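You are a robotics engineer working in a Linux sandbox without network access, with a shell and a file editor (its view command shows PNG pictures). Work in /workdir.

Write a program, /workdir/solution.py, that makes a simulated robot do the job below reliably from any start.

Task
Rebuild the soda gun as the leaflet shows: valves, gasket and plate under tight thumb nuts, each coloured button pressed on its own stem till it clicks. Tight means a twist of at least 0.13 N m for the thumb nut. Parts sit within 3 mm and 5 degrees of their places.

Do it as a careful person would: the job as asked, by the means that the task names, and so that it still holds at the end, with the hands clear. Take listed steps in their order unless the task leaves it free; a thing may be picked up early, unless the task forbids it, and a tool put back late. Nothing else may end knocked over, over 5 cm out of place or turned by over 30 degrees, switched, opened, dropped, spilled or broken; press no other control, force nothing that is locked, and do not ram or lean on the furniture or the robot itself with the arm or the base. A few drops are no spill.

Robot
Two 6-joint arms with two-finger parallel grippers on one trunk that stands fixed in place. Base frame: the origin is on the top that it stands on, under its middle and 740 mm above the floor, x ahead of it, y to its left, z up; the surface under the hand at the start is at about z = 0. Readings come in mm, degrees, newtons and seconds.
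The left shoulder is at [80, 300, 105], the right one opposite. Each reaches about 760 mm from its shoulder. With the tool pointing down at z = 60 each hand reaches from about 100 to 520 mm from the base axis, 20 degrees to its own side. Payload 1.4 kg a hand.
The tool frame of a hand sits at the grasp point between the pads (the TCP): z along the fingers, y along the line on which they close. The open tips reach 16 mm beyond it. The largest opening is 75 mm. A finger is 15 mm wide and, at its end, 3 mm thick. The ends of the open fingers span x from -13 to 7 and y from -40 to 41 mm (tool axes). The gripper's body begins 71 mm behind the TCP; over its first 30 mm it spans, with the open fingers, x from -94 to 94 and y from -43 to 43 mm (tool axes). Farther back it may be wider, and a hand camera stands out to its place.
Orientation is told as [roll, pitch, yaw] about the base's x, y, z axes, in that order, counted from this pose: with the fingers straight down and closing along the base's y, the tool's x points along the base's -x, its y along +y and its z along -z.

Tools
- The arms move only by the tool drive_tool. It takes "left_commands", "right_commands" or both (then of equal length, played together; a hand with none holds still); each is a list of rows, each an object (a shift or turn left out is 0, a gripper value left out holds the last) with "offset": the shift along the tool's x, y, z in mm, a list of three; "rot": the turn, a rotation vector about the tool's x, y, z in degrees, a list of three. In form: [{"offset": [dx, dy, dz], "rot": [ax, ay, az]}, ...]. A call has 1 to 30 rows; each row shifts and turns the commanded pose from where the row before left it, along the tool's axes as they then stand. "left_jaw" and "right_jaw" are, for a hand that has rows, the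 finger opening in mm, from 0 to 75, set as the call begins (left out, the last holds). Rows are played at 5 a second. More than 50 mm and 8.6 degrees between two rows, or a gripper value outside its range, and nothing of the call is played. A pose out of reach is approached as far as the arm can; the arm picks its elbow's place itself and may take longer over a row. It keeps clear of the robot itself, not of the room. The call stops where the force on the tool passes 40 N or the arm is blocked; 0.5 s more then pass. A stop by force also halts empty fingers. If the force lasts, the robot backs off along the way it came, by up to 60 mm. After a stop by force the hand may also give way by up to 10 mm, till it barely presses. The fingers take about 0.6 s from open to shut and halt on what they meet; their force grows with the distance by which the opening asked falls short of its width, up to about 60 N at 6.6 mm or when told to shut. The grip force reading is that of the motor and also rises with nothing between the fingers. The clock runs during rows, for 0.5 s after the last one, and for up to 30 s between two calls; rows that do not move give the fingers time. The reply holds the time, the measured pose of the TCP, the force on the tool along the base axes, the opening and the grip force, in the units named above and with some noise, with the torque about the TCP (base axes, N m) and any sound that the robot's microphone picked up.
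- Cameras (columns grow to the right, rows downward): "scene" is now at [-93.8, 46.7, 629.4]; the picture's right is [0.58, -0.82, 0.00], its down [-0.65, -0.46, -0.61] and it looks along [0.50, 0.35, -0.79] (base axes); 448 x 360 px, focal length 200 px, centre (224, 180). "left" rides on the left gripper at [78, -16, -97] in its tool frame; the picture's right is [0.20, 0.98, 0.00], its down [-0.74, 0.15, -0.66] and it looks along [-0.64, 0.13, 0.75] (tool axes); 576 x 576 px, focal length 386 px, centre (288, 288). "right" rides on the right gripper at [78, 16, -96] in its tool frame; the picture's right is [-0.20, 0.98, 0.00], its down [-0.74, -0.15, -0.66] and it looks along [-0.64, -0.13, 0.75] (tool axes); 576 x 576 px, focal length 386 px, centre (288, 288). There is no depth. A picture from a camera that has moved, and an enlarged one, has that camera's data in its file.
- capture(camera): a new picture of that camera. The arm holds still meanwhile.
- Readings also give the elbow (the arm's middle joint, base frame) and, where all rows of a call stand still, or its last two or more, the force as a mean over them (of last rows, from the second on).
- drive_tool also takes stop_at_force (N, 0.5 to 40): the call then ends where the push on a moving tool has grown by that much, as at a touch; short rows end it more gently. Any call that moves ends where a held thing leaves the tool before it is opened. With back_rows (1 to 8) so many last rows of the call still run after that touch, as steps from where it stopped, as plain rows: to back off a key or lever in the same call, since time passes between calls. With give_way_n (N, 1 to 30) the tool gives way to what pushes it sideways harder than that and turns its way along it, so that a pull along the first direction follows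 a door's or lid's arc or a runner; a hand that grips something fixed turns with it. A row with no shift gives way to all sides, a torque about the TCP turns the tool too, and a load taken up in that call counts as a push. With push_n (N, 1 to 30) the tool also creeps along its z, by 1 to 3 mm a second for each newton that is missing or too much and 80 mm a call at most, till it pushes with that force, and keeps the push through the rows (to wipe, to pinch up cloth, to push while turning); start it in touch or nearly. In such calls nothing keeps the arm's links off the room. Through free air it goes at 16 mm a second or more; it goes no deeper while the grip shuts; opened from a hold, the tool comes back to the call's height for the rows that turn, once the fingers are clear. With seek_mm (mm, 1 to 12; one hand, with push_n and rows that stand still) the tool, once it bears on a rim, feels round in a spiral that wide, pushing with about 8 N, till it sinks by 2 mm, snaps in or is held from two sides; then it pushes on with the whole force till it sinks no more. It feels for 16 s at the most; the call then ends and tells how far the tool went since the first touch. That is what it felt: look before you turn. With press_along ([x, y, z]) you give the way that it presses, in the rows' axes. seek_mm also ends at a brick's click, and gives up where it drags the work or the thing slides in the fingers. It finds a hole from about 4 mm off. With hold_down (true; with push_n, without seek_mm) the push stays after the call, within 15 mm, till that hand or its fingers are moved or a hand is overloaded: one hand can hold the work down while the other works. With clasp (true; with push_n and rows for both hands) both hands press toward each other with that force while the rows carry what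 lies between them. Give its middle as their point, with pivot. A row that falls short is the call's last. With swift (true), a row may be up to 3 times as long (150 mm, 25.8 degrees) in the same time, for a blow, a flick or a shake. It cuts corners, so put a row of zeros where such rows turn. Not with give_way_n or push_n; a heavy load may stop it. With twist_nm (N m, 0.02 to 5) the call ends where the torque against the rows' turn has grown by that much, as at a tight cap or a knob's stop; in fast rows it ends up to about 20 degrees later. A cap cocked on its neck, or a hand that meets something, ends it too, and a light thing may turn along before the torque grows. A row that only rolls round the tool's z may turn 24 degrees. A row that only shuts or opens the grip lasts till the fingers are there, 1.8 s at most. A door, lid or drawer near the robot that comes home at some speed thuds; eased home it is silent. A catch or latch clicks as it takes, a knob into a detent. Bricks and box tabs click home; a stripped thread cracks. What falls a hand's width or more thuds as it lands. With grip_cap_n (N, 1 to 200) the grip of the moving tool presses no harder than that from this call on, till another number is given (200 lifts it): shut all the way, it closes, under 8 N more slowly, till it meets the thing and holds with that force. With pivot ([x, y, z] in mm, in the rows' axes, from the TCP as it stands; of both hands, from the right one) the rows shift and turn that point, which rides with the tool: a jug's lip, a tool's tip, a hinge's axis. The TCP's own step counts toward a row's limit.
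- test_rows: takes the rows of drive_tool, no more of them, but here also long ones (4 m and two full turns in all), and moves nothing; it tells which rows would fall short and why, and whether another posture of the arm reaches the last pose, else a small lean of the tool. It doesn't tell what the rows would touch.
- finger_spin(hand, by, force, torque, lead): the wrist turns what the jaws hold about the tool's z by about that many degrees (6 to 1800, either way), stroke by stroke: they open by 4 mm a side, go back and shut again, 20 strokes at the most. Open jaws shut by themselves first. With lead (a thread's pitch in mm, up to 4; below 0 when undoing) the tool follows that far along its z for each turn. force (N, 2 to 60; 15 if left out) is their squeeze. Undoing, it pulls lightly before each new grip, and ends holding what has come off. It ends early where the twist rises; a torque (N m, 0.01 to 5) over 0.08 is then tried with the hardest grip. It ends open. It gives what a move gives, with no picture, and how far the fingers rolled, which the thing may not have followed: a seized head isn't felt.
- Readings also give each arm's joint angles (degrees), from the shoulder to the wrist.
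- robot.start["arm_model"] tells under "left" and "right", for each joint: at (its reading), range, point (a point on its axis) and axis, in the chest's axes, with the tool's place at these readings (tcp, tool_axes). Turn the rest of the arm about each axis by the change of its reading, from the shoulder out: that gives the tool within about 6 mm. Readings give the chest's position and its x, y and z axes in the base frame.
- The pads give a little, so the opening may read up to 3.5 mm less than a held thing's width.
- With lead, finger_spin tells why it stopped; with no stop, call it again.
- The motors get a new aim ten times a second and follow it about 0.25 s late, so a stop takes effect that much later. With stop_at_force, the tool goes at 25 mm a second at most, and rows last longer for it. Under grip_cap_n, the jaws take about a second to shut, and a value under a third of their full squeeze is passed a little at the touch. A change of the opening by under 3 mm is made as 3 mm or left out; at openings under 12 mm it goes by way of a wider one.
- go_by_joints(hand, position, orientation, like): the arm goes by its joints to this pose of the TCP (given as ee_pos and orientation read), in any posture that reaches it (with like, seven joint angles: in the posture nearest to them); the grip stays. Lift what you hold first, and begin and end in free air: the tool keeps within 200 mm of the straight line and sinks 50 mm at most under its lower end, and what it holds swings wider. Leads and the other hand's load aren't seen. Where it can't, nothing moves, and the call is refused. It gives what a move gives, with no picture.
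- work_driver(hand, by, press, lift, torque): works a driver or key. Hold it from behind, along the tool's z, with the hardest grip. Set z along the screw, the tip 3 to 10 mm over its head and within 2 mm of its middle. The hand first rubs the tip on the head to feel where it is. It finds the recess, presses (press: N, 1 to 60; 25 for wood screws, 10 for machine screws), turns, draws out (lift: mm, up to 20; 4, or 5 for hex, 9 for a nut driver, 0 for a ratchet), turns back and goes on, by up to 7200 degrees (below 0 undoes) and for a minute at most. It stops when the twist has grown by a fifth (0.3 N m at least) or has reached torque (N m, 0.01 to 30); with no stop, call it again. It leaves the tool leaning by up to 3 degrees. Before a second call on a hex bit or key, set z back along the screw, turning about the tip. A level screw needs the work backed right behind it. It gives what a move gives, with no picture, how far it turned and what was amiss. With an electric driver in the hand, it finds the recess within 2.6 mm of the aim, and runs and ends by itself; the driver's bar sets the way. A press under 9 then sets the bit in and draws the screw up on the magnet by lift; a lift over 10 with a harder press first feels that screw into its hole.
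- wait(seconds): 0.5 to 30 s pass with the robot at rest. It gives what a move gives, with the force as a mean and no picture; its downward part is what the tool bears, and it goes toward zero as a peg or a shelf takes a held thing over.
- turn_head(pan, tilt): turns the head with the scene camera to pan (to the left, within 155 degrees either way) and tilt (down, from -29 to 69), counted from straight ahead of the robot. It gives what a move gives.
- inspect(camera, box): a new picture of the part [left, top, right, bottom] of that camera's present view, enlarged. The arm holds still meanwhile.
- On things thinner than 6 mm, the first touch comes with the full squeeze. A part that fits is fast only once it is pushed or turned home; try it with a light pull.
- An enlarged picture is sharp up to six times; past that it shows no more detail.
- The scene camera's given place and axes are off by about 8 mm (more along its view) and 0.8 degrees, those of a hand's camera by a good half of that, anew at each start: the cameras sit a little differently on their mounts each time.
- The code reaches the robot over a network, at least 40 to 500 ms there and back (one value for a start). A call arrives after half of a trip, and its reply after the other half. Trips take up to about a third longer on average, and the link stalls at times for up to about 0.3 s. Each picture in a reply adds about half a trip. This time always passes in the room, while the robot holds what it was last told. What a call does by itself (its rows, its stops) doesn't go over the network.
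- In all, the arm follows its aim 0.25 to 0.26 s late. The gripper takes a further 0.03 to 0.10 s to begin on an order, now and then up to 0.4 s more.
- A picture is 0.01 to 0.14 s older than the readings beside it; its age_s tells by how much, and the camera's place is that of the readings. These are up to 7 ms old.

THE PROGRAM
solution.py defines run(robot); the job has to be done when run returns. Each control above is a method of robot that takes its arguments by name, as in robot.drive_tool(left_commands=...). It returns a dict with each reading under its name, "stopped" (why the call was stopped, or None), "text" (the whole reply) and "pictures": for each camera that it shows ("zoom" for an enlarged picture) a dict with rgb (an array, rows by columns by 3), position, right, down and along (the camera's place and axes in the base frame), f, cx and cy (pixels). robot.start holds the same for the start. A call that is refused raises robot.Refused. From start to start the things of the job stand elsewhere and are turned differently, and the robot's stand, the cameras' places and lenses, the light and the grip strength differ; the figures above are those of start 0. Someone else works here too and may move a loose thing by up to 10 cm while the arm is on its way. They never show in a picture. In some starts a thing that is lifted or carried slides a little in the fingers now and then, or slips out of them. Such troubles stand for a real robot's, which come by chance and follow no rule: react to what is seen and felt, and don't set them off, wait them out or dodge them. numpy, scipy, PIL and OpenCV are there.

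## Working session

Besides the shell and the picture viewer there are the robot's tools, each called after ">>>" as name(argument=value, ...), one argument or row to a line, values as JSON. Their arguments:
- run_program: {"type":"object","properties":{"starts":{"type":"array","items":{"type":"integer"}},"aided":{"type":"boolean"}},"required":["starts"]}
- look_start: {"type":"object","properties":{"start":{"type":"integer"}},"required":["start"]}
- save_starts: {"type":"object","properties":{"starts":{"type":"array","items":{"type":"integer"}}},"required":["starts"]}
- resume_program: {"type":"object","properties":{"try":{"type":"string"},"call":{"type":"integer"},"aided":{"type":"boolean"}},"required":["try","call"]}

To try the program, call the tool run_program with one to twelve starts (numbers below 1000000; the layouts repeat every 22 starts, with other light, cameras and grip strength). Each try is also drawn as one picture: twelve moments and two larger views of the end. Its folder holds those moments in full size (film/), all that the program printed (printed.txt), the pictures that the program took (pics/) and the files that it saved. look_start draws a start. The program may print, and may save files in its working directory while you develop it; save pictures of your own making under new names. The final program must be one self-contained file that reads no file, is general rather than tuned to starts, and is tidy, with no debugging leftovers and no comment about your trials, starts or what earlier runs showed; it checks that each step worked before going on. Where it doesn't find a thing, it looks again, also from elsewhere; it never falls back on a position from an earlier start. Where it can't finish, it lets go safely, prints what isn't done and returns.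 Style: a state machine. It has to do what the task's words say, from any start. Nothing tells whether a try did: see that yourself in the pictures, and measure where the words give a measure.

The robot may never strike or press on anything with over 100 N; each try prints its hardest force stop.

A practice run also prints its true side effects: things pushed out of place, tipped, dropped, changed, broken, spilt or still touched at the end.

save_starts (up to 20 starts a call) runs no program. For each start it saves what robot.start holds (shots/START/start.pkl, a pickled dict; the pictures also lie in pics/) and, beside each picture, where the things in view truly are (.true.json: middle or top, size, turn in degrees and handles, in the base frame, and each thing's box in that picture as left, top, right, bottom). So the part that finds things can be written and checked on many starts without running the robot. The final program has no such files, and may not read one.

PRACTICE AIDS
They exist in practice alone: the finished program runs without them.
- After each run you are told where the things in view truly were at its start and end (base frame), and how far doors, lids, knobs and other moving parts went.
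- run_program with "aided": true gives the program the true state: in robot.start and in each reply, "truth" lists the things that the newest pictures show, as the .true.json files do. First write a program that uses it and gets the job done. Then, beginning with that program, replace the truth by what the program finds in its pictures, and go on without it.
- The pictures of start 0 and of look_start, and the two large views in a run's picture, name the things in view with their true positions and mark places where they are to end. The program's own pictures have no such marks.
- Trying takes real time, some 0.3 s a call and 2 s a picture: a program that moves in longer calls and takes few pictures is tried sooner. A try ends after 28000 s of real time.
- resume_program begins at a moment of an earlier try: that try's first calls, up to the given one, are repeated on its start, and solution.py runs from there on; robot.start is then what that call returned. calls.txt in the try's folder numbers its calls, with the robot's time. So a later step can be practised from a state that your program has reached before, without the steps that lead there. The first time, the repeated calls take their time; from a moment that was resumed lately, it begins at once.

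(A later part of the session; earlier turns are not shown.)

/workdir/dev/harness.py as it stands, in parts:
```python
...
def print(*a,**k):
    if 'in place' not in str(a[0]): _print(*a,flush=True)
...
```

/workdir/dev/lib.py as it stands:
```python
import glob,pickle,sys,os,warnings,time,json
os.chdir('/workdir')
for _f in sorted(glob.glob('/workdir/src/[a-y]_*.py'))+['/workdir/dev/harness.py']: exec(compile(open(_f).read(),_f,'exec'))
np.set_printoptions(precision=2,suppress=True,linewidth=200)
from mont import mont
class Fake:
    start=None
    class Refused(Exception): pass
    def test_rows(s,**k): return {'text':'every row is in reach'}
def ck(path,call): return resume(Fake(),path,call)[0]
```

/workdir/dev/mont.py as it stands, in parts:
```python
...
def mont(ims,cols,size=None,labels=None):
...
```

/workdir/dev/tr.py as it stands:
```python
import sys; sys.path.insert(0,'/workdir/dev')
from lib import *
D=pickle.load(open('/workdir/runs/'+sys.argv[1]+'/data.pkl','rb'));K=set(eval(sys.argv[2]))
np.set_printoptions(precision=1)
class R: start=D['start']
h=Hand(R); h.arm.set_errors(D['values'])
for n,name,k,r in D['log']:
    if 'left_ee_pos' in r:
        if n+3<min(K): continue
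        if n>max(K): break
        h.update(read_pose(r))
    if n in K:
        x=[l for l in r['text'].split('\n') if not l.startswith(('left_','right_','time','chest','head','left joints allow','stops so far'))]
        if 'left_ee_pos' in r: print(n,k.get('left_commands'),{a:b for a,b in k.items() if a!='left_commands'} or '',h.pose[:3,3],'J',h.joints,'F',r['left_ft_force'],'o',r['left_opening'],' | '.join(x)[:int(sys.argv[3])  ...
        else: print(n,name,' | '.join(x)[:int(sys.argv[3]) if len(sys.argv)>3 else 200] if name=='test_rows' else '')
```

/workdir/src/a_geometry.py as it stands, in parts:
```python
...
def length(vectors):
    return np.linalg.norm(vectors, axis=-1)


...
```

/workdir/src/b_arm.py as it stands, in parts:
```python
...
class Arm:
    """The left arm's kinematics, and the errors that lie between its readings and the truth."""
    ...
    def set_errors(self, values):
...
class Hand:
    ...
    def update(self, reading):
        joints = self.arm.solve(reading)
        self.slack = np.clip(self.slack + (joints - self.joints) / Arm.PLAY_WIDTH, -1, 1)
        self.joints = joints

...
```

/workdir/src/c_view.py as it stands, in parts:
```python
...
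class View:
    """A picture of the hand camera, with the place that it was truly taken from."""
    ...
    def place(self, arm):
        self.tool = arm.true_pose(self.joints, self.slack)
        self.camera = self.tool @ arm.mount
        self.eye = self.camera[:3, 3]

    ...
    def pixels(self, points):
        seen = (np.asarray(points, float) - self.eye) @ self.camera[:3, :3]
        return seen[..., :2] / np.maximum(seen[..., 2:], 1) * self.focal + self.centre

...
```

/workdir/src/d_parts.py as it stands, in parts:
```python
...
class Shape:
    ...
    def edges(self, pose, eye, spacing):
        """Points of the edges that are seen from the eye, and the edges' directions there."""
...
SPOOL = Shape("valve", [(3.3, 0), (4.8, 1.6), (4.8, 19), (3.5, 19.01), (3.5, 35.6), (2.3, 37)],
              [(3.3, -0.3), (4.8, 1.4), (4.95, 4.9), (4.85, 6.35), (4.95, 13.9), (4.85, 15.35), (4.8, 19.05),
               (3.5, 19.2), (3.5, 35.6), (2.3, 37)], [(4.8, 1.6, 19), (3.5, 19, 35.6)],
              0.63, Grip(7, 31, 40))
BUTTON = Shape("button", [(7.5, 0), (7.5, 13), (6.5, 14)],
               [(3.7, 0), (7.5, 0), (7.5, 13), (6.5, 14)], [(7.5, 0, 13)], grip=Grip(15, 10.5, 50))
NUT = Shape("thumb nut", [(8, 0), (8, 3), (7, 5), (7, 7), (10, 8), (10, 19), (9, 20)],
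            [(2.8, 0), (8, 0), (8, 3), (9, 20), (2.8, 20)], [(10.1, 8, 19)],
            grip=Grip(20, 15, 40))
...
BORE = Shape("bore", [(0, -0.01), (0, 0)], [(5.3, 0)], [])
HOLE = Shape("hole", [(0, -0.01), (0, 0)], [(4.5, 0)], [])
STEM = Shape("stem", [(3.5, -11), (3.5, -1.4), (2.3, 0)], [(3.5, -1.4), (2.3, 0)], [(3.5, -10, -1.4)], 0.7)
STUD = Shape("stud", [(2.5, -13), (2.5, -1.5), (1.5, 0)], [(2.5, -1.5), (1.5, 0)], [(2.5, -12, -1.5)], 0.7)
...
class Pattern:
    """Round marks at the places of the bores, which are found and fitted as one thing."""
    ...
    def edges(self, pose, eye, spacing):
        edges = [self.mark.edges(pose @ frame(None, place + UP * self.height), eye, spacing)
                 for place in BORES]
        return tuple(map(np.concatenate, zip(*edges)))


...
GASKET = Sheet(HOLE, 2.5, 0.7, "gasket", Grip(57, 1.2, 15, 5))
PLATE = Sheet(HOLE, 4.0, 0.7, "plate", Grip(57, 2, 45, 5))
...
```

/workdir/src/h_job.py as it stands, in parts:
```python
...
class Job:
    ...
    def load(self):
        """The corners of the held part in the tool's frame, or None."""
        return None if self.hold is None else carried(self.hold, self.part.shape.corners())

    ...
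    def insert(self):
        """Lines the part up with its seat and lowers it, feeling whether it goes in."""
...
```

```bash
cd /workdir; export OMP_NUM_THREADS=1; python3 dev/tr.py 024_start2 'list(range(126,140))+list(range(301,312))'; python3 dev/tr.py 024_start6 'range(316,326)'; python3 dev/tr.py 024_start7 'range(542,580)'; grep -A1 'RECOVER:576' runs/024_start7/trace.txt | cut -c1-500
```

```text
126 12 {'left_jaw': 19} [219.6 293.5  85.3] J [  8.6 -14.6 126.4  72.3  89.1 -23.9] F [0.9, 1.2, -0.1] o 18.7 
127 capture 
128 inspect 
129 5  [215.6 294.6  50. ] J [  8.5 -14.2 134.3  63.9  89.2 -24.5] F [3.3, -1.1, 3.3] o 18.7 
130 2  [217.6 295.2  48.3] J [  8.1 -13.6 134.3  63.3  89.2 -24.8] F [1.0, -0.7, -0.1] o 18.7 
131 4  [219.3 296.5  40. ] J [  7.6 -13.1 135.8  60.9  89.1 -25.4] F [1.0, -1.3, 1.1] o 18.7 
132 2  [219.3 297.3  39.1] J [  7.5 -12.8 135.8  60.8  89.3 -25.4] F [0.7, -0.2, 2.1] o 18.7 
133 2  [219.3 297.3  39.1] J [  7.5 -12.8 135.8  60.8  89.3 -25.4] F [3.4, -0.4, 2.7] o 18.7 
134 2  [219.2 297.3  39.1] J [  7.6 -12.8 135.8  60.8  89.3 -25.4] F [2.4, 0.0, 2.8] o 18.7 
135 2  [219.2 297.3  39.1] J [  7.6 -12.8 135.8  60.8  89.3 -25.4] F [2.4, -0.1, 2.9] o 18.7 
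136 2  [219.2 297.3  39.1] J [  7.6 -12.8 135.8  60.8  89.3 -25.4] F [3.1, 0.2, 2.9] o 18.7 
137 2  [219.2 297.3  39.1] J [  7.6 -12.8 135.8  60.8  89.3 -25.4] F [3.6, 0.1, 2.1] o 18.7 
138 2  [219.2 297.3  39.1] J [  7.6 -12.8 135.8  60.8  89.3 -25.4] F [3.5, 0.6, 2.9] o 18.7 
139 3  [219.  297.4  39.1] J [  7.6 -12.8 135.9  60.8  89.3 -25.4] F [2.3, 0.3, 2.5] o 18.7 
301 22 {'left_jaw': 69} [493.5 308.6  65.9] J [-7.  38.9 65.9 79.1 88.8 83.5] F [-1.0, 0.2, 1.4] o 68.9 
302 capture 
303 inspect 
304 5  [494.  311.5  36. ] J [-7.3 39.6 71.4 72.8 89.1 83.4] F [1.7, -0.1, 0.5] o 68.9 
305 4  [495.  312.8  25.3] J [-7.4 40.3 72.7 70.7 89.3 82.5] F [1.2, -0.7, 0.8] o 68.9 
306 2  [493.1 312.4  23.1] J [-7.4 40.3 73.3 70.6 89.2 82.8] F [0.7, 0.1, 0.4] o 68.9 
307 2  [493.4 312.3  22.7] J [-7.4 40.1 73.8 70.  89.1 82.9] F [0.7, -0.7, 0.3] o 68.9 
308 2  [493.4 312.5  24. ] J [-7.3 40.1 73.4 70.5 89.1 82.9] F [-0.3, 0.0, -1.9] o 68.9 
309 2  [493.8 312.5  25.8] J [-7.3 40.  73.2 70.7 89.1 83.1] F [-0.4, 0.4, -0.8] o 68.9 
310 9 {'left_jaw': 0, 'grip_cap_n': 15} [494.8 312.6  29.1] J [-7.2 39.7 73.  70.9 89.2 83.2] F [-0.8, -0.1, -0.3] o 0.0 
311 3  [494.7 312.7  31.9] J [-7.2 39.6 72.4 71.6 89.2 83.2] F [-0.5, 1.4, -0.8] o 0.0 
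316 13 {'left_jaw': 69} [488.9  92.7  69.7] J [ 20.8  45.7  53.1  81.5  89.7 112.6] F [-2.2, 1.2, -0.2] o 69.2 
317 capture 
318 inspect 
319 5  [488.6  92.4  34.8] J [ 20.8  45.7  60.9  73.8  89.7 112.6] F [0.9, -0.5, 0.6] o 69.2 
320 2  [486.4  91.2  33.6] J [ 21.1  45.7  61.3  73.8  89.6 112.9] F [1.1, -0.4, 0.3] o 69.2 
321 3  [486.3  91.1  27.8] J [ 21.1  45.6  62.8  72.3  89.6 112.9] F [2.1, -0.6, 0.1] o 69.2 
322 2  [486.7  90.8  23.1] J [ 21.1  45.5  64.1  70.8  89.6 112.9] F [8.4, -3.7, 0.4] o 69.2 
323 2  [485.3  91.1  22.7] J [ 20.9  45.3  64.5  70.8  89.5 112.8] F [-0.2, -0.5, -0.4] o 69.2 
324 2  [486.8  90.9  26.3] J [ 20.8  45.5  63.4  71.6  89.5 112.7] F [-4.6, 2.5, -1.3] o 69.2 
325 9 {'left_jaw': 0, 'grip_cap_n': 45} [487.1  90.3  30.6] J [ 20.9  45.3  62.8  72.2  89.3 112.7] F [0.9, 0.3, 1.5] o 0.0 
542 inspect 
543 5  [108.1 378.1  30.1] J [-47.4 -24.9 145.2  63.1  84.8 -48.9] F [-1.8, 0.9, -0.4] o 28.3 
544 4  [107.  376.2  18.8] J [-47.7 -24.3 147.6  60.4  84.6 -49.8] F [0.2, 0.0, 0.0] o 28.3 
545 2  [106.8 377.6  18. ] J [-48.3 -23.6 147.5  60.2  84.5 -50.3] F [-0.8, -1.4, -0.8] o 28.3 
546 2  [108.6 379.7  19.5] J [-48.2 -23.7 147.   60.1  84.5 -50.2] F [-0.2, 0.7, 0.6] o 28.3 
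547 2  [108.7 379.5  19.5] J [-48.  -23.7 147.   60.1  84.6 -49.9] F [-0.7, 0.5, -0.1] o 28.3 
548 7 {'left_jaw': 0, 'grip_cap_n': 50} [108.9 379.6  20.2] J [-48.1 -24.1 147.   60.2  84.6 -49.7] F [-0.2, 0.5, 3.0] o 14.0 
549 7  [108.  378.4  62.5] J [-47.6 -25.9 138.3  71.7  84.7 -49.3] F [-0.2, -0.6, -0.4] o 14.0 
550 test_rows every row is in reach
551 19  [355.5 237.6 120.6] J [11.7 16.1 85.9 73.4 89.9  0.1] F [-0.8, 0.9, 0.0] o 13.7 
552 inspect 
553 test_rows every row is in reach
554 5  [354.  237.5 119.5] J [11.9 10.1 92.9 66.3 90.2  0.4] F [2.6, 0.2, 0.3] o 13.7 
555 inspect 
556 inspect 
557 4  [354.5 236.6 108.4] J [11.8  9.4 96.2 62.9 89.9  0.4] F [1.6, -0.4, -0.4] o 13.7 
558 2  [354.5 235.9 108.1] J [11.4  9.4 96.3 62.7 89.4  0.3] F [0.6, -1.0, 0.4] o 13.7 
559 2  [353.2 236.7 109.2] J [11.4  9.5 95.9 63.5 89.4 -0.2] F [-1.8, 0.1, -1.1] o 13.7 
560 2  [355.2 237.4 109. ] J [11.1  9.8 95.7 63.3 89.2 -0.1] F [-0.6, -1.3, -0.1] o 13.7 
561 11  [356.2 237.7  97.9] J [10.9  9.9 98.1 60.5 89.  -0.1] F [1.3, -0.1, 4.3] o 13.7 
562 4  [356.4 237.6  96.7] J [10.9  9.9 98.3 60.2 89.  -0.1] F [1.3, -0.8, 6.7] o 13.7 
563 5  [356.5 237.7  95.6] J [11.   9.4 99.2 59.3 89.  -0. ] F [0.7, 0.0, 8.2] o 13.7 
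564 5  [356.5 237.6  95.2] J [10.9  9.  99.6 58.8 89.  -0.1] F [1.7, -0.2, 11.9] o 13.7 
565 5  [356.1 237.7  94.8] J [ 11.    8.7 100.1  58.4  89.   -0. ] F [1.3, -0.5, 13.9] o 13.7 
566 5  [355.8 237.8  94.1] J [ 11.    7.8 101.3  57.2  89.   -0. ] F [-0.9, 0.2, 15.0] o 13.7 
567 5  [356.  237.8  93.7] J [ 11.    7.6 101.6  56.8  89.    0. ] F [-1.6, 0.8, 16.5] o 13.7 
568 5  [356.  237.5  93.4] J [ 11.    7.4 101.9  56.5  88.9  -0. ] F [-1.5, -0.1, 19.8] o 13.7 
569 5  [355.6 237.6  92.8] J [ 11.    6.7 102.9  55.5  88.9   0. ] F [-3.6, 0.6, 22.7] o 13.7 
570 5  [355.7 237.6  92.2] J [ 11.    6.5 103.2  55.2  88.9   0. ] F [-3.0, 1.1, 24.6] o 13.7 
571 5  [355.  237.8  89.8] J [ 11.    6.3 103.9  54.5  88.9   0. ] F [-2.9, 0.8, 26.6] o 13.7 
572 5  [354.2 237.9  87.3] J [ 11.    6.4 104.4  54.1  88.9   0.1] F [-3.9, 1.7, 29.9] o 13.7 
573 5  [354.1 238.   86.7] J [ 11.1   6.  105.   53.6  88.9   0.1] F [-5.0, 1.1, 30.7] o 13.7 
574 9  [355.9 237.6  95.7] J [11.   8.8 99.7 58.8 88.9  0. ] F [-2.0, -0.5, 1.8] o 13.7 
575 3 {'left_jaw': 23} [355.5 237.2  95.2] J [10.9  8.8 99.9 58.8 88.8  0. ] F [-1.3, 0.7, 1.2] o 23.8 
576 4  [354.4 237.8 119.5] J [11.2  9.3 93.8 65.3 88.9  0.1] F [0.7, 0.8, 0.0] o 23.8 
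577 inspect 
578 5 {'left_jaw': 25} [354.1 237.1 128.5] J [11.7 16.4 83.8 75.7 89.8  0.6] F [-0.1, -0.3, 1.0] o 23.8 
579 5  [355.5 236.3  95.3] J [12.1 16.6 91.2 68.  90.2 -0. ] F [-0.3, 0.1, 0.8] o 23.8 
  RECOVER:576
  CHOOSE:576 CHECK:576 [seated@577 0.97 [ 0.6 -0.7 -0.1] t0.2] REGRIP:577 PRESS:582 [!584 heard: snap] CHECK:587 [seated@588 0.93 [ 0.3 -0.   0.2] t0.1]
```

```bash
cd /workdir; for s in 9 10 14; do echo "== $s"; sed -n 2p runs/024_start$s/trace.txt | sed 's/; /\n/g' | grep valve | tr '\n' ';'; echo; done; echo; tail -n +9 runs/024_start9/trace.txt | cut -c1-420 | head -4;echo;  tail -n +8 runs/024_start10/trace.txt | cut -c1-700 | head -9; echo; tail -n +3 runs/024_start14/trace.txt | cut -c1-560 | grep -v '^  RECOVER:[0-9]*$' | head -24
```

```text
== 9
valve [285. 308.  19.] 0.93;valve [398. 159.  19.] 0.87;valve [210. 249.  19.] 0.90;valve [230. 220.  18.] 0.91;valve [247. 268.  19.] 0.92;valve [193. 379.  18.] 0.88;valve [414. 354.  18.] 0.93;valve [379. 229.  22.] 0.83 shifts [array([ 0.5, -0.5, -0.5]), array([ 0.8,  0.1, -0.4])] gun [349.7 280.2];
== 10
valve [289. 310.  18.] 0.99;valve [181. 522.  18.] 0.97;valve [441. 571.  18.] 0.95;valve [530. 485.  19.] 0.90;valve [419. 387.  18.] 0.97;valve [561. 484.  19.] 0.89;valve [423. 246.  18.] 0.99 shifts [array([ 0.2,  0.1, -0.2]), array([ 0.4, -0.2, -0.1])] gun [367.9 272.9];
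== 14
valve [319. 165.  18.] 0.93;valve [281. 312.  18.] 1.02;valve [119. 364.  18.] 0.82;valve [180. 485.  18.] 0.89;valve [307. 601.  19.] 0.94;valve [521. 542.  19.] 0.89;valve [497. 498.  18.] 0.94;valve [423. 325.  18.] 0.92 shifts [array([ 0.5, -0.6,  0.2]), array([ 0.7,  0.3, -0.6])] gun [373.4 292.4];

  CHOOSE:221 APPROACH:221 [grasp y0 p0 r0 a0 o19] AIM:223 [confirm@225 1.27 [399. 159.  18.] [ 0.3 -0.7 -0. ] t0] TAKE:225 CARRY:230 GAUGE:232 [gauge@233 0.86 [ 0.  -0.3 -0.2] lean -0.0->0.8] INSERT:233 [rim@234 1.13 [ 0.6 -0.3  0. ]] [down [ 1.  -0.5 -0.9] od 11 F[1.8, -1.7, 7.4]] CHECK:246 [seated@247 1.31 [ 0.8 -0.1 -0.2] t0.2]
  CHOOSE:247 APPROACH:247 ** there is no way to take the valve
  RECOVER:247
  CHOOSE:247 APPROACH:247 ** there is no way to take the valve

  CHOOSE:204 APPROACH:204 [grasp y0 p0 r0 a0 o19] AIM:206 [confirm@208 1.26 [419. 386.  19.] [-0.2 -0.1  0. ] t0] TAKE:208 CARRY:220 GAUGE:222 [gauge@223 0.75 [ 1.5 -0.5 -1.4] lean -0.4->0.5] INSERT:223 [rim@224 1.13 [-0.  0.  0.]] [down [ 0.5  0.1 -0.1] od 10 F[4.0, -1.1, 9.5]] CHECK:235 [seated@236 1.36 [0.  0.1 0.7] t0.3]
  CHOOSE:236 APPROACH:236 [grasp y0 p-16 r0 a0 o19] AIM:238 [confirm@240 1.34 [442. 571.  19.] [ 1.1 -0.2  0. ] t0] TAKE:240 CARRY:247 GAUGE:249 [gauge@250 1.03 [ 0.1 -0.3 -0.2] lean 15.9->17.1] INSERT:250 [rim@251 1.13 [ 0.2 -0.1  0. ]] [down [ 1.2 -0.  -0.6] od 10 F[-2.1, -0.3, 4.8]] CHECK:262 [seated@263 1.42 [ 0.7  0.3 -0.1] t0.5]
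  CHOOSE:263 APPROACH:263 [grasp y0 p-24 r0 a0 o19] AIM:265 [confirm@267 1.29 [530. 485.  18.] [ 0.6  0.1 -0. ] t0] TAKE:267 CARRY:275 GAUGE:277 [gauge@278 1.17 [ 0.4 -0.3 -0.2] lean 23.9->25.1] INSERT:278 [rim@279 1.13 [0.2 0.  0. ]] [down [ 1.3 -0.1 -0.6] od 9 F[0.1, 1.6, 7.0]] CHECK:291 [seated@292 1.26 [ 0.6  0.2 -0.3] t0.1]
  CHOOSE:292 APPROACH:292 [grasp y0 p-24 r0 a0 sl o19] AIM:294 [confirm@296 1.26 [562. 484.  19.] [ 1.4 -0.2  0. ] t0] TAKE:296 CARRY:302 GAUGE:304 [gauge@305 1.15 [ 1.3 -0.4 -1.1] lean 23.9->25.0] INSERT:305 [rim@306 1.13 [-0.1 -0.   0. ]] [down [ 1.  -0.7  0.1] od 12 F[-1.9, -0.5, 8.4]] CHECK:320 [seated@321 1.31 [ 0.3 -0.4 -0.3] t0.1]
  CHOOSE:321
  SEARCH:321 [ident@324 [414. 444.   5.] 0.72->0.25 -] [ident@325 [519. 424.   5.] 0.69->0.33 -] [ident@326 [342. 234.  84.] 0.64->0.38 -] [ident@327 [342. 256.  84.] 0.63->0.37 -] [ident@328 [339. 181.   8.] 0.63->0.70 -] [ident@329 [442.  74.   5.] 0.61->0.39 -] [ident@330 [359. 144.   5.] 0.58->0.63 -] [ident@333 [489. 101.  21.] 0.57->0.42 -] [ident@337 [354. 283.  84.] 0.63->0.48 -] [ident@338 [468. 369.  33.] 0.58->0.39 -] [ident@341 [444. 479.  23.] 0.68->0.40 -] [ident@342 [491.  74.  21.] 0.58->0.29 -] [ident@343 [452. 474.  23.] 0.56->0.37 -] [ident@346 [403. 183.  22.] 0.59->0.71 -] [ident@347 [382. 316.  84.] 0.57->0.41 -] [ident@350 [402. 517.  23.] 0.75->0.39 -] [ident@351 [355
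  CHOOSE:362 APPROACH:362 [grasp y-90 p32 r0 a0 sl o19] AIM:364 [confirm@366 1.02 [234.  22.   5.] [ 0.4 -0.6  0. ] t90] TAKE:366 CARRY:373 GAUGE:376 [gauge@377 0.10 NONE] PUT_ASIDE:377 ** there is no place to put the valve down
  RECOVER:377 CARRY:377 GAUGE:379 [gauge@380 0.14 NONE] PUT_ASIDE:380 ** there is no place to put the valve down
  RECOVER:380 CARRY:380 GAUGE:382 [gauge@383 0.11 NONE] PUT_ASIDE:383 ** there is no place to put the valve down

  CHOOSE:71 APPROACH:71 [grasp y0 p0 r0 a0 o19] AIM:73 [confirm@75 1.35 [281. 313.  18.] [ 0.9  0.2 -0. ] t0] TAKE:75 CARRY:82 GAUGE:84 [gauge@85 0.71 [-0.5 -0.8 -0.9] lean -0.3->-19.2] CARRY:85 GAUGE:87 [gauge@88 0.73 [-1.4 -0.   2.2] lean -19.2->-19.7] INSERT:88 [rim@89 1.11 [-0.5 -0.5  0. ]] ** the valve has not gone in
  RECOVER:97 [down [ 0.3  2.  11.4] od 21 F[1.3, -3.1, 8.5]] CARRY:99 GAUGE:101 [gauge@102 0.78 [ 2.2 -3.7  1.7] lean -19.7->-25.4] INSERT:102 [rim@103 1.13 [-0.4 -0.6  0. ]] ** the valve has not gone in
  RECOVER:111 [down [ 1.8 -0.  18.5] od 12 F[1.6, -1.4, 4.8]] CARRY:113 GAUGE:115 [gauge@116 0.75 [-4.5  4.2  2. ] lean -25.4->-20.2] CARRY:116 GAUGE:118 [gauge@119 0.81 [-1.   0.4  2.3] lean -20.2->-20.2] INSERT:119 [rim@120 1.13 [-0.8 -0.3  0. ]] [down [0.8 0.9 5.2] od 16 F[2.8, -1.9, 6.5]] CHECK:134 [seated@135 0.27 NONE] [seated@137 0.17 NONE] [seated@139 0.45 NONE] [seated@141 0.24 NONE] ** the valve is not on its seat
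  CHOOSE:142 APPROACH:142 [grasp y-45 p0 r0 a0 o19] AIM:144 [confirm@146 1.33 [307. 602.  18.] [-0.2  1.1 -0. ] t0] TAKE:146 CARRY:153 GAUGE:155 [gauge@156 0.85 [-0.8 -0.5 -0.5] lean 0.1->0.1] INSERT:156 [rim@157 0.33 [0. 0. 0.]] ** something is in the hand's way
  RECOVER:161 [down [-0.1  2.8 25.9] od 17 F[-1.3, 2.7, 7.5]] CARRY:163 GAUGE:165 [gauge@166 0.97 [ 0.3 -0.1 -0.6] lean 0.1->-0.1] INSERT:166 [rim@167 0.51 [0. 0. 0.]] ** something is in the hand's way
  RECOVER:171 [down [ 1.5  5.5 20.6] od 5 F[0.8, 4.1, 4.7]] CARRY:173 GAUGE:175 [gauge@176 0.94 [ 0.   0.  -0.1] lean -0.1->0.0] INSERT:176 [rim@177 0.50 [0. 0. 0.]] ** something is in the hand's way
  RECOVER:181 [down [ 0.8  5.2 22.6] od 3 F[-1.0, 3.4, 1.0]] CARRY:183 GAUGE:185 [gauge@186 0.93 [-0.1  0.   0.2] lean 0.0->0.0] INSERT:186 [rim@187 0.81 [-0.1  0.1  0. ]] ** something is in the hand's way
  RECOVER:191 [down [ 1.9  5.6 20.9] od -2 F[0.6, 2.6, 0.7]] CARRY:193 GAUGE:195 [gauge@196 0.94 [ 0.1 -0.1 -0.4] lean 0.0->-0.3] INSERT:196 [rim@197 0.82 [-0.1  0.2  0. ]] ** something is in the hand's way
  RECOVER:200 [down [ 5.6  3.2 21.3] od 2 F[0.7, 1.4, 1.4]] CARRY:202 GAUGE:204 [gauge@205 0.87 [ 0.4 -0.2 -0.7] lean -0.3->-0.3] INSERT:205 [rim@206 1.13 [-0.   0.4  0. ]] [down [-0.5  0.   1.2] od 12 F[4.5, 0.1, 10.0]] CHECK:219 [seated@220 1.36 [-0.5 -0.2  0.6] t0.3]
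  CHOOSE:220 APPROACH:220 [grasp y0 p-16 r0 a0 o19] AIM:222 [confirm@224 1.37 [498. 499.  18.] [ 0.5  0.7 -0. ] t0] TAKE:224 CARRY:231 GAUGE:233 [gauge@234 1.21 [ 0.6 -0.5 -0.6] lean 16.1->16.8] INSERT:234 [rim@235 0.73 [ 0.4 -0.2  0. ]] ** the valve has not gone in
  RECOVER:240 [down [ 2.4 -0.2 19.7] od 13 F[1.4, 0.0, 8.2]] CARRY:242 GAUGE:244 [gauge@245 1.28 [ 0.3 -0.1 -0.6] lean 16.8->16.7] INSERT:245 [rim@246 1.13 [-0.3 -0.1  0. ]] [down [-0.1 -0.5  0. ] od 12 F[-0.2, 0.9, 9.3]] CHECK:260 [seated@261 1.42 [ 0.4  0.4 -0.1] t0.8]
  CHOOSE:261 APPROACH:261 [grasp y-30 p0 r0 a0 o19] AIM:263 [confirm@265 1.34 [319. 164.  19.] [ 0.1 -1.1  0. ] t0] TAKE:265 CARRY:273 GAUGE:275 [gauge@276 0.82 [ 0.1 -0.6 -0.9] lean 0.1->0.2] INSERT:276 [rim@277 0.60 [-0.2 -0.3  0. ]] ** something is in the hand's way
  RECOVER:280 [down [-6.8  1.2 24.7] od 17 F[-2.7, -0.3, 4.6]] CARRY:282 GAUGE:284 [gauge@285 0.83 [ 1.3 -0.2 -2.4] lean 0.2->-0.1] INSERT:285 [rim@286 0.65 [-0.1  0.1  0. ]] ** something is in the hand's way
  RECOVER:289 [down [-9.1 -0.8 23. ] od 3 F[-1.9, -0.3, 1.9]] CARRY:291 GAUGE:293 [gauge@294 0.83 [-0.1 -0.1  0.2] lean -0.1->-0.1] INSERT:294 [rim@295 1.12 [0.2 0.1 0. ]] [down [-0.6 -0.3  2.3] od 13 F[3.9, -0.7, 9.2]] CHECK:305 [seated@306 1.37 [-0.4  0.2  0.8] t0.4]
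  CHOOSE:306 APPROACH:306 [grasp y15 p0 r0 a0 o19] AIM:308 [confirm@310 1.07 [423. 325.  19.] [-0.2 -0.3  0. ] t0] TAKE:310 CARRY:317 GAUGE:319 [gauge@320 0.95 [ 0.2 -0.6 -1.1] lean 0.1->0.1] INSERT:320 [rim@321 1.13 [ 0.3 -0.1  0. ]] [down [ 0.4 -0.9  0.4] od 12 F[3.0, -0.6, 7.6]] CHECK:328 [seated@329 1.29 [ 0.6 -0.5 -0.2] t0.7]
  CHOOSE:329 APPROACH:329 [grasp y0 p0 r0 a0 o19] AIM:331 [confirm@333 1.33 [180. 487.  18.] [ 0.1  2.  -0. ] t0] TAKE:333 CARRY:342 GAUGE:344 [gauge@345 1.06 [ 0.8 -0.6 -1.3] lean -0.3->-0.1] INSERT:345 [rim@346 1.13 [-0.1 -0.1  0. ]] [down [0.8 0.3 0.6] od 12 F[3.0, 0.4, 8.9]] CHECK:358 [seated@359 1.36 [ 0.5  0.5 -0. ] t0.6]
  CHOOSE:359 APPROACH:359 [grasp y0 p-24 r0 a0 o19] AIM:361 [confirm@363 1.36 [523. 542.  18.] [ 1.8  0.5 -0. ] t0] TAKE:363 CARRY:371 GAUGE:373 [gauge@374 1.28 [ 1.7 -0.5 -1.1] lean 24.0->24.5] INSERT:374 [rim@375 1.11 [0.3 0.3 0. ]] [down [ 1.   0.2 -0.1] od 11 F[-0.6, -0.4, 8.3]] CHECK:388 [seated@389 1.39 [ 0.6  0.1 -0.3] t0.3]
  CHOOSE:389 APPROACH:389 [grasp y45 p16 r0 a0 sl o19] AIM:391 [confirm@393 1.29 [119. 366.  18.] [-0.6  2.2 -0. ] t0] TAKE:393 [!395 left hand out of reach, approached as far as the arm can: row 1 (row 1: the arm would meet the robot's body; s] [!396 left hand out of reach, approached as far as the arm can: row 1 (row 1: the arm would meet the robot's body; s] [!397 left hand out of reach, approached as far as the arm can: row 1 (row 1: the arm would meet the robot's body; s] [!398 left hand out of reach, approached as far as the arm can: row 1 (row 1: 
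  RECOVER:412 [!415 left hand out of reach, approached as far as the arm can: row 5 (row 5: the arm would meet the robot's body; s]
  CHOOSE:415 APPROACH:415 ** the robot refuses all ways from here
  CHOOSE:435 APPROACH:435 ** the robot refuses all ways from here
  CHOOSE:456 APPROACH:456 [grasp y60 p24 r0 a0 o19] AIM:458 [ident@460 [121. 355.  18.] 0.80->1.01 valve t90] [confirm@461 0.32 NONE at [118.9 366.4  18.5]] ** the valve is not where it was
  CHOOSE:462 APPROACH:462 ** there is no way to take the valve
  CHOOSE:479 APPROACH:479 ** the robot refuses all ways from here
```

```bash
cd /workdir; ls runs/024_start14/pics | sed -n '60,70p'; sed -n '84,86p' runs/024_start14/calls.txt | cut -c1-200; cat dev/mont.py; python3 - <<'E'
import pickle
D=pickle.load(open('/workdir/runs/024_start14/data.pkl','rb'))
print([ (i,v['call']) for i,v in enumerate(D['views'])][28:44]); v=D['views'][38]; print(v.keys()); print(v['truth'][:2])
E
```

```text
056_left.png
060_left.json
060_left.png
063_left.json
063_left.png
066_left.json
066_left.png
068_left.json
068_left.png
071_left.json
071_left.png
84 149.7 s drive_tool
85 149.9 s inspect
86 150.6 s test_rows
import sys,cv2,numpy as np
def mont(ims,cols,size=None,labels=None):
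    out=[]
    for i,a in enumerate(ims):
        if size: a=cv2.resize(a,(size,int(size*a.shape[0]/a.shape[1])),interpolation=cv2.INTER_AREA if size<a.shape[1] else cv2.INTER_CUBIC)
        a=a.copy()
        if labels: cv2.putText(a,str(labels[i]),(4,18),0,0.55,(0,255,255),1)
        out.append(a)
    H=max(a.shape[0] for a in out);W=max(a.shape[1] for a in out)
    out=[np.pad(a,((0,H-a.shape[0]),(0,W-a.shape[1]),(0,0))) for a in out]
    while len(out)%cols: out.append(np.zeros_like(out[0]))
    return np.vstack([np.hstack(out[i:i+cols]) for i in range(0,len(out),cols)])
if __name__=='__main__':
    o,cols,size=sys.argv[1],int(sys.argv[2]),int(sys.argv[3]); fs=sys.argv[4:]
    cv2.imwrite(o,mont([cv2.imread(f) for f in fs],cols,size,[f.split('/')[-1][:-4] for f in fs]))
[(28, 53), (29, 55), (30, 57), (31, 59), (32, 61), (33, 63), (34, 65), (35, 68), (36, 71), (37, 74), (38, 75), (39, 85), (40, 88), (41, 89), (42, 102), (43, 103)]
dict_keys(['focal', 'centre', 'joints', 'slack', 'opening', 'tool', 'camera', 'eye', 'call', 'truth', 'items'])
[{'name': 'valve spool', 'centre': [303.0, 153.0, 19.0], 'size': [10.0, 10.0, 37.0], 'yaw': -8.0, 'tilt': 0, 'foot_top_z': [0.0, 37.0]}, {'name': 'valve spool', 'centre': [267.0, 302.0, 19.0], 'size': [10.0, 10.0, 37.0], 'yaw': -3.0, 'tilt': 0, 'foot_top_z': [0.0, 37.0]}]
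```

```bash
cd /workdir; cat >> dev/lib.py <<'E'
class Run:
    def __init__(s,name):
        s.name=name; s.D=pickle.load(open('/workdir/runs/'+name+'/data.pkl','rb'))
        s.files=[f for f in sorted(glob.glob('/workdir/runs/'+name+'/pics/*.png'),key=lambda f:int(f.split('/')[-1].split('_')[0])) if not f.split('/')[-1].startswith('000_')]
        s.calls=[v['call'] for v in s.D['views']]
        s.arm=Arm(s.D['start']); s.arm.set_errors(s.D['values'])
    def view(s,call):
        i=s.calls.index(call); v=View.__new__(View); v.__dict__.update(s.D['views'][i]); v.items=list(v.items)
        v.rgb=cv2.imread(s.files[i])[...,::-1].copy(); v.place(s.arm); return v
SH={x.name:x for x in (SPOOL,BUTTON,NUT,BORE,HOLE,STEM,STUD,GASKET,PLATE)}; SH['bores']=Pattern(BORE)
def draw(v,items,size=576):
    k=size/v.rgb.shape[1]; im=cv2.resize(v.rgb[...,::-1],None,fx=k,fy=k,interpolation=cv2.INTER_CUBIC)
    for (name,p,s),c in zip(items,[(0,255,0),(0,0,255),(255,0,255),(255,255,0)]*9):
        pts,_=SH[name].edges(p,v.eye,0.8)
        for q in (v.pixels(pts)+0.5)*k-0.5: cv2.circle(im,np.clip(q,-1e4,1e4).round().astype(int).tolist(),0 if size<450 else 1,c,-1)
    return im
E
cat > dev/v.py <<'E'
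import sys; sys.path.insert(0,'/workdir/dev')
from lib import *
# v.py size cols RUN:call,call ...
size,cols=int(sys.argv[1]),int(sys.argv[2]); ims=[];labs=[]
for a in sys.argv[3:]:
    name,calls=a.split(':'); R=Run(name)
    for c in calls.split(','):
        v=R.view(int(c.rstrip('n'))); it=[] if c.endswith('n') else sorted(v.items,key=lambda i:-i[2])[:1]
        ims.append(draw(v,it,size)); labs.append('%s %s'%(c,' '.join('%s %.2f'%(i[0],i[2]) for i in it)))
        tcp=v.tool[:3,3]
        print(name,c,'tcp',tcp.round(),[(t['name'],t['centre'],t['tilt']) for t in v.truth if length(np.array(t['centre'])-tcp)<32 and t['name'] not in('soda gun',)])
cv2.imwrite('/workdir/out/a.png',mont(ims,cols,None,labs))
E
export OMP_NUM_THREADS=1; python3 dev/v.py 380 4 024_start14:85,88,102,116,119,135,137,139
```

```text
024_start14 85 tcp [387. 332. 119.] [('valve spool', [376.0, 319.0, 100.0], 0)]
024_start14 88 tcp [390. 325. 117.] [('valve spool', [377.0, 317.0, 98.0], 18)]
024_start14 102 tcp [391. 325. 120.] [('valve spool', [377.0, 318.0, 101.0], 19)]
024_start14 116 tcp [395. 320. 118.] [('valve spool', [381.0, 314.0, 100.0], 24)]
024_start14 119 tcp [390. 325. 121.] [('valve spool', [377.0, 317.0, 103.0], 20)]
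024_start14 135 tcp [390. 325. 127.] []
024_start14 137 tcp [389. 334. 125.] []
024_start14 139 tcp [389. 336. 125.] []
```

View /workdir/out/a.png

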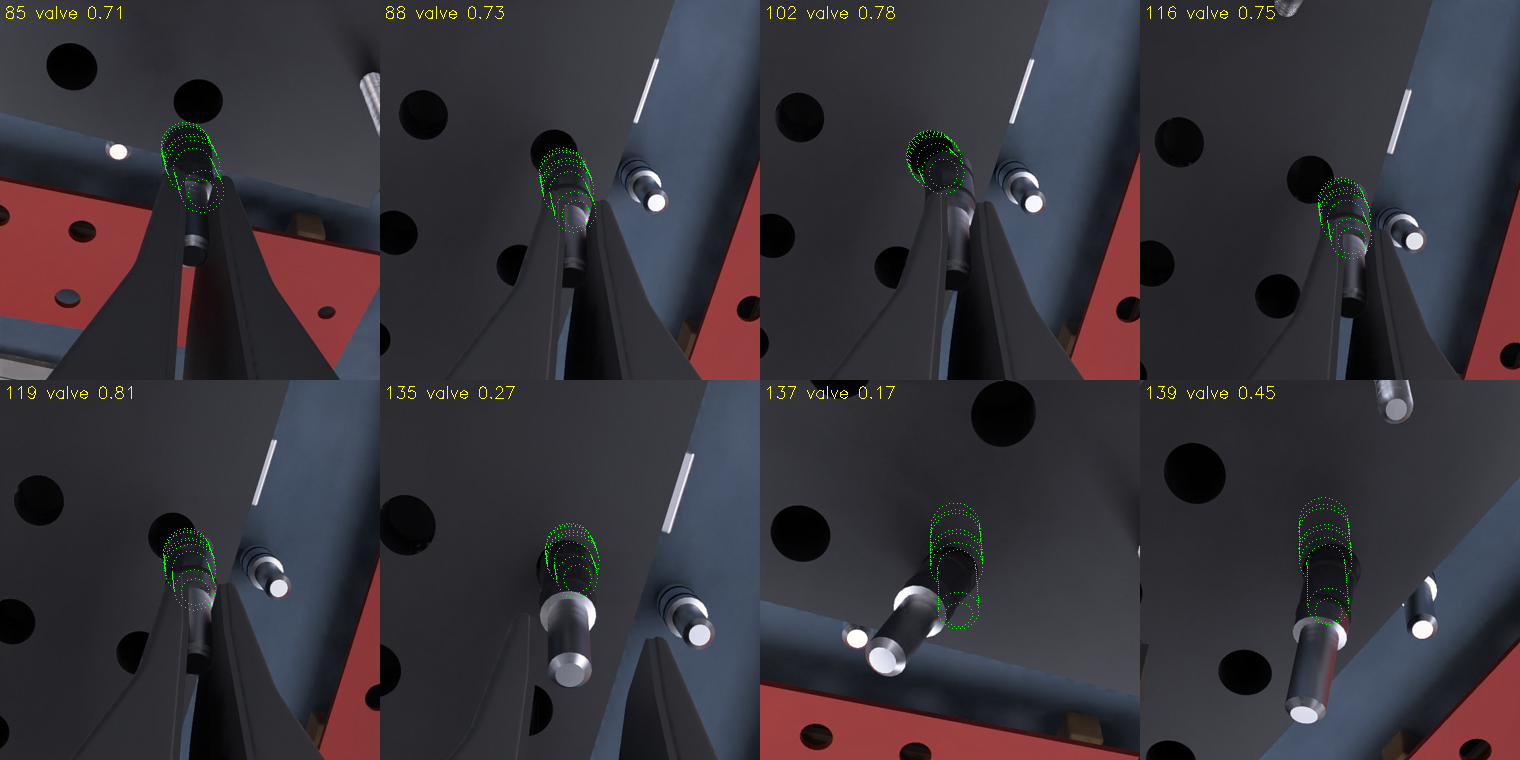

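```bash
cd /workdir; export OMP_NUM_THREADS=1; python3 dev/v.py 380 4 024_start10:365n,366,377n,377 024_start17:43n,45n,47n,55n 2>&1 | tail -9; python3 dev/tr.py 024_start10 'range(364,378)' | cut -c1-150; grep -c . runs/024_start10/trace.txt; grep -o 'CHOOSE:1[0-9][0-9].*not gone in\|.*not on its seat' runs/024_start10/trace.txt | cut -c1-600;  python3 -c "
import pickle;D=pickle.load(open('/workdir/runs/024_start17/data.pkl','rb'));print([v['call'] for v in D['views']])"
```

```text
024_start17 43n tcp [448. 202. 131.] []
024_start17 45n tcp [391.  73. 133.] []
024_start17 47n tcp [417. 200. 133.] []
Traceback (most recent call last):
  File "/workdir/dev/v.py", line 8, in <module>
    v=R.view(int(c.rstrip('n'))); it=[] if c.endswith('n') else sorted(v.items,key=lambda i:-i[2])[:1]
  File "/workdir/dev/lib.py", line 18, in view
    i=s.calls.index(call); v=View.__new__(View); v.__dict__.update(s.D['views'][i]); v.items=list(v.items)
ValueError: 55 is not in list
364 17 {'left_jaw': 19} [200.7  -3.6  55.4] J [ 84.2  29.5  93.6  73.9 119.9 -61.3] F [-0.1, -0.4, 1.6] o 19.2 
365 capture 
366 inspect 
367 5  [213.6  10.1  24.8] J [ 81.7  29.6 100.9  65.6 120.  -63.6] F [-0.3, -1.1, -0.8] o 19.2 
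368 2  [214.7  11.4  23.7] J [ 81.5  29.6 101.2  65.3 120.1 -63.8] F [0.4, -0.6, -0.1] o 19.2 
369 2  [215.7  11.2  25.1] J [ 81.5  29.5 101.1  65.4 120.6 -63.8] F [-0.2, 1.1, -0.2] o 19.2 
370 4  [220.   10.4  20.6] J [ 80.8  29.6 101.8  63.5 120.6 -64.4] F [-0.7, -0.8, 0.6] o 19.2 
371 2  [220.1  12.6  17.6] J [ 80.8  29.8 102.5  63.1 120.6 -64.8] F [-0.1, -0.6, 0.1] o 19.2 
372 6 {'left_jaw': 0, 'grip_cap_n': 40} [220.9  13.4  17. ] J [ 80.7  29.9 102.7  63.  120.8 -65.1] F [0.4, -1.2, -0.1] o 6.0 
373 7  [202.8   2.   52.3] J [ 83.8  29.   95.1  73.1 119.9 -61.4] F [0.3, 0.1, -1.4] o 6.0 
374 test_rows every row is in reach
375 30  [333.2 209.4 127.7] J [ 23.2 -26.9 133.5  31.3  98.5 -11.9] F [0.7, -1.1, 1.9] o 6.0 
376 8  [339.9 256.5 113.4] J [  9.5 -38.  149.2  14.1  94.   -0.4] F [-0.2, -0.7, 1.4] o 6.0 
377 inspect 
28
CHOOSE:118 APPROACH:118 [grasp y0 p0 r0 a0 o19] AIM:120 [confirm@122 1.30 [181. 524.  19.] [0.7 1.4 0. ] t0] TAKE:122 CARRY:129 GAUGE:131 [gauge@132 0.64 [ 0.3 -0.9 -2.4] lean -0.2->-19.4] CARRY:132 GAUGE:134 [gauge@135 0.61 [-1.3  0.1  2.6] lean -19.4->-19.0] INSERT:135 [rim@136 1.07 [-0.7  0.4  0. ]] ** the valve has not gone in
  RECOVER:141 [down [ 0.1  1.4 11.2] od 23 F[2.7, -4.9, 12.7]] CARRY:143 GAUGE:145 [gauge@146 0.69 [ 3.4 -0.2  1.1] lean -19.0->-12.4] CARRY:146 GAUGE:148 [gauge@149 0.68 [-19.3  -3.3  -4.6] lean -12.4->-35.6] CARRY:149 GAUGE:152 [gauge@153 1.07 [-6.5 -3.6  8.3] lean -35.6->-36.4] CARRY:153 GAUGE:156 [gauge@157 1.14 [-4.   1.1  6.5] lean -36.4->-36.3] CARRY:157 GAUGE:159 [gauge@160 1.13 [-2.5  0.7  5.9] lean -36.3->-35.9] CARRY:160 GAUGE:162 [gauge@163 1.14 [-3.   0.8  4.9] lean -35.9->-35.7] CARRY:163 GAUGE:165 [gauge@166 1.14 [-3.   0.5  5.1] lean -35.7->-35.6] CARRY:166 GAUGE:168 [gauge@169
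[2, 3, 5, 6, 7, 9, 10, 12, 13, 15, 17, 19, 21, 23, 25, 27, 29, 31, 32, 34, 35, 37, 39, 41, 43, 45, 47, 49, 50, 53, 54, 56]
```

```bash
cd /workdir; export OMP_NUM_THREADS=1; python3 dev/v.py 380 4 024_start10:132,149,153,169,366,377 024_start17:2n,47n 2>&1 | tail -9; grep 'CHOOSE:118' -A3 runs/024_start10/trace.txt | cut -c600-1800
```

```text
024_start10 132 tcp [380. 257. 119.] [('valve spool', [373.0, 264.0, 100.0], 0)]
024_start10 149 tcp [382. 247. 118.] [('valve spool', [375.0, 256.0, 98.0], 12)]
024_start10 153 tcp [374. 259. 118.] [('valve spool', [373.0, 258.0, 102.0], 35)]
024_start10 169 tcp [382. 248. 150.] [('valve spool', [379.0, 266.0, 134.0], 35)]
024_start10 366 tcp [201.  -4.  55.] []
024_start10 377 tcp [340. 257. 114.] [('valve spool', [345.0, 262.0, 99.0], 1)]
024_start17 2n tcp [350. 297. 145.] []
024_start17 47n tcp [417. 200. 133.] []

9 1.10 [-2.9  0.8  4.5] lean -35.6->-35.3] CARRY:169 GAUGE:171 [gauge@172 1.13 [-2.4 -0.5  4.7] lean -35.3->-35.5] CARRY:172 GAUGE:174 [gauge@175 1.13 [-4.  -0.5  6. ] lean -35.5->-35.3] CARRY:175 GAUGE:177 [gauge@178 1.15 [-3.8  0.2  5.8] lean -35.3->-35.3] CARRY:178 GAUGE:180 [gauge@181 1.16 [-3.8 -0.8  6.1] lean -35.3->-35.3] CARRY:181 GAUGE:183 [gauge@184 1.15 [-2.5  0.6  6.5] lean -35.3->-35.2] CARRY:184 GAUGE:186 [gauge@187 1.15 [-2.2  1.7  3.9] lean -35.2->-34.8] INSERT:187 [rim@188 1.12 [-0.2 -0.4  0. ]] [down [-0.1  0.2 -9.8] od 1 F[-0.6, -0.4, -0.1]] CHECK:197 [seated@198 0.12 NONE] [seated@200 0.05 NONE] [seated@202 0.23 NONE] [seated@204 0.25 NONE] ** the valve is not on its seat
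```

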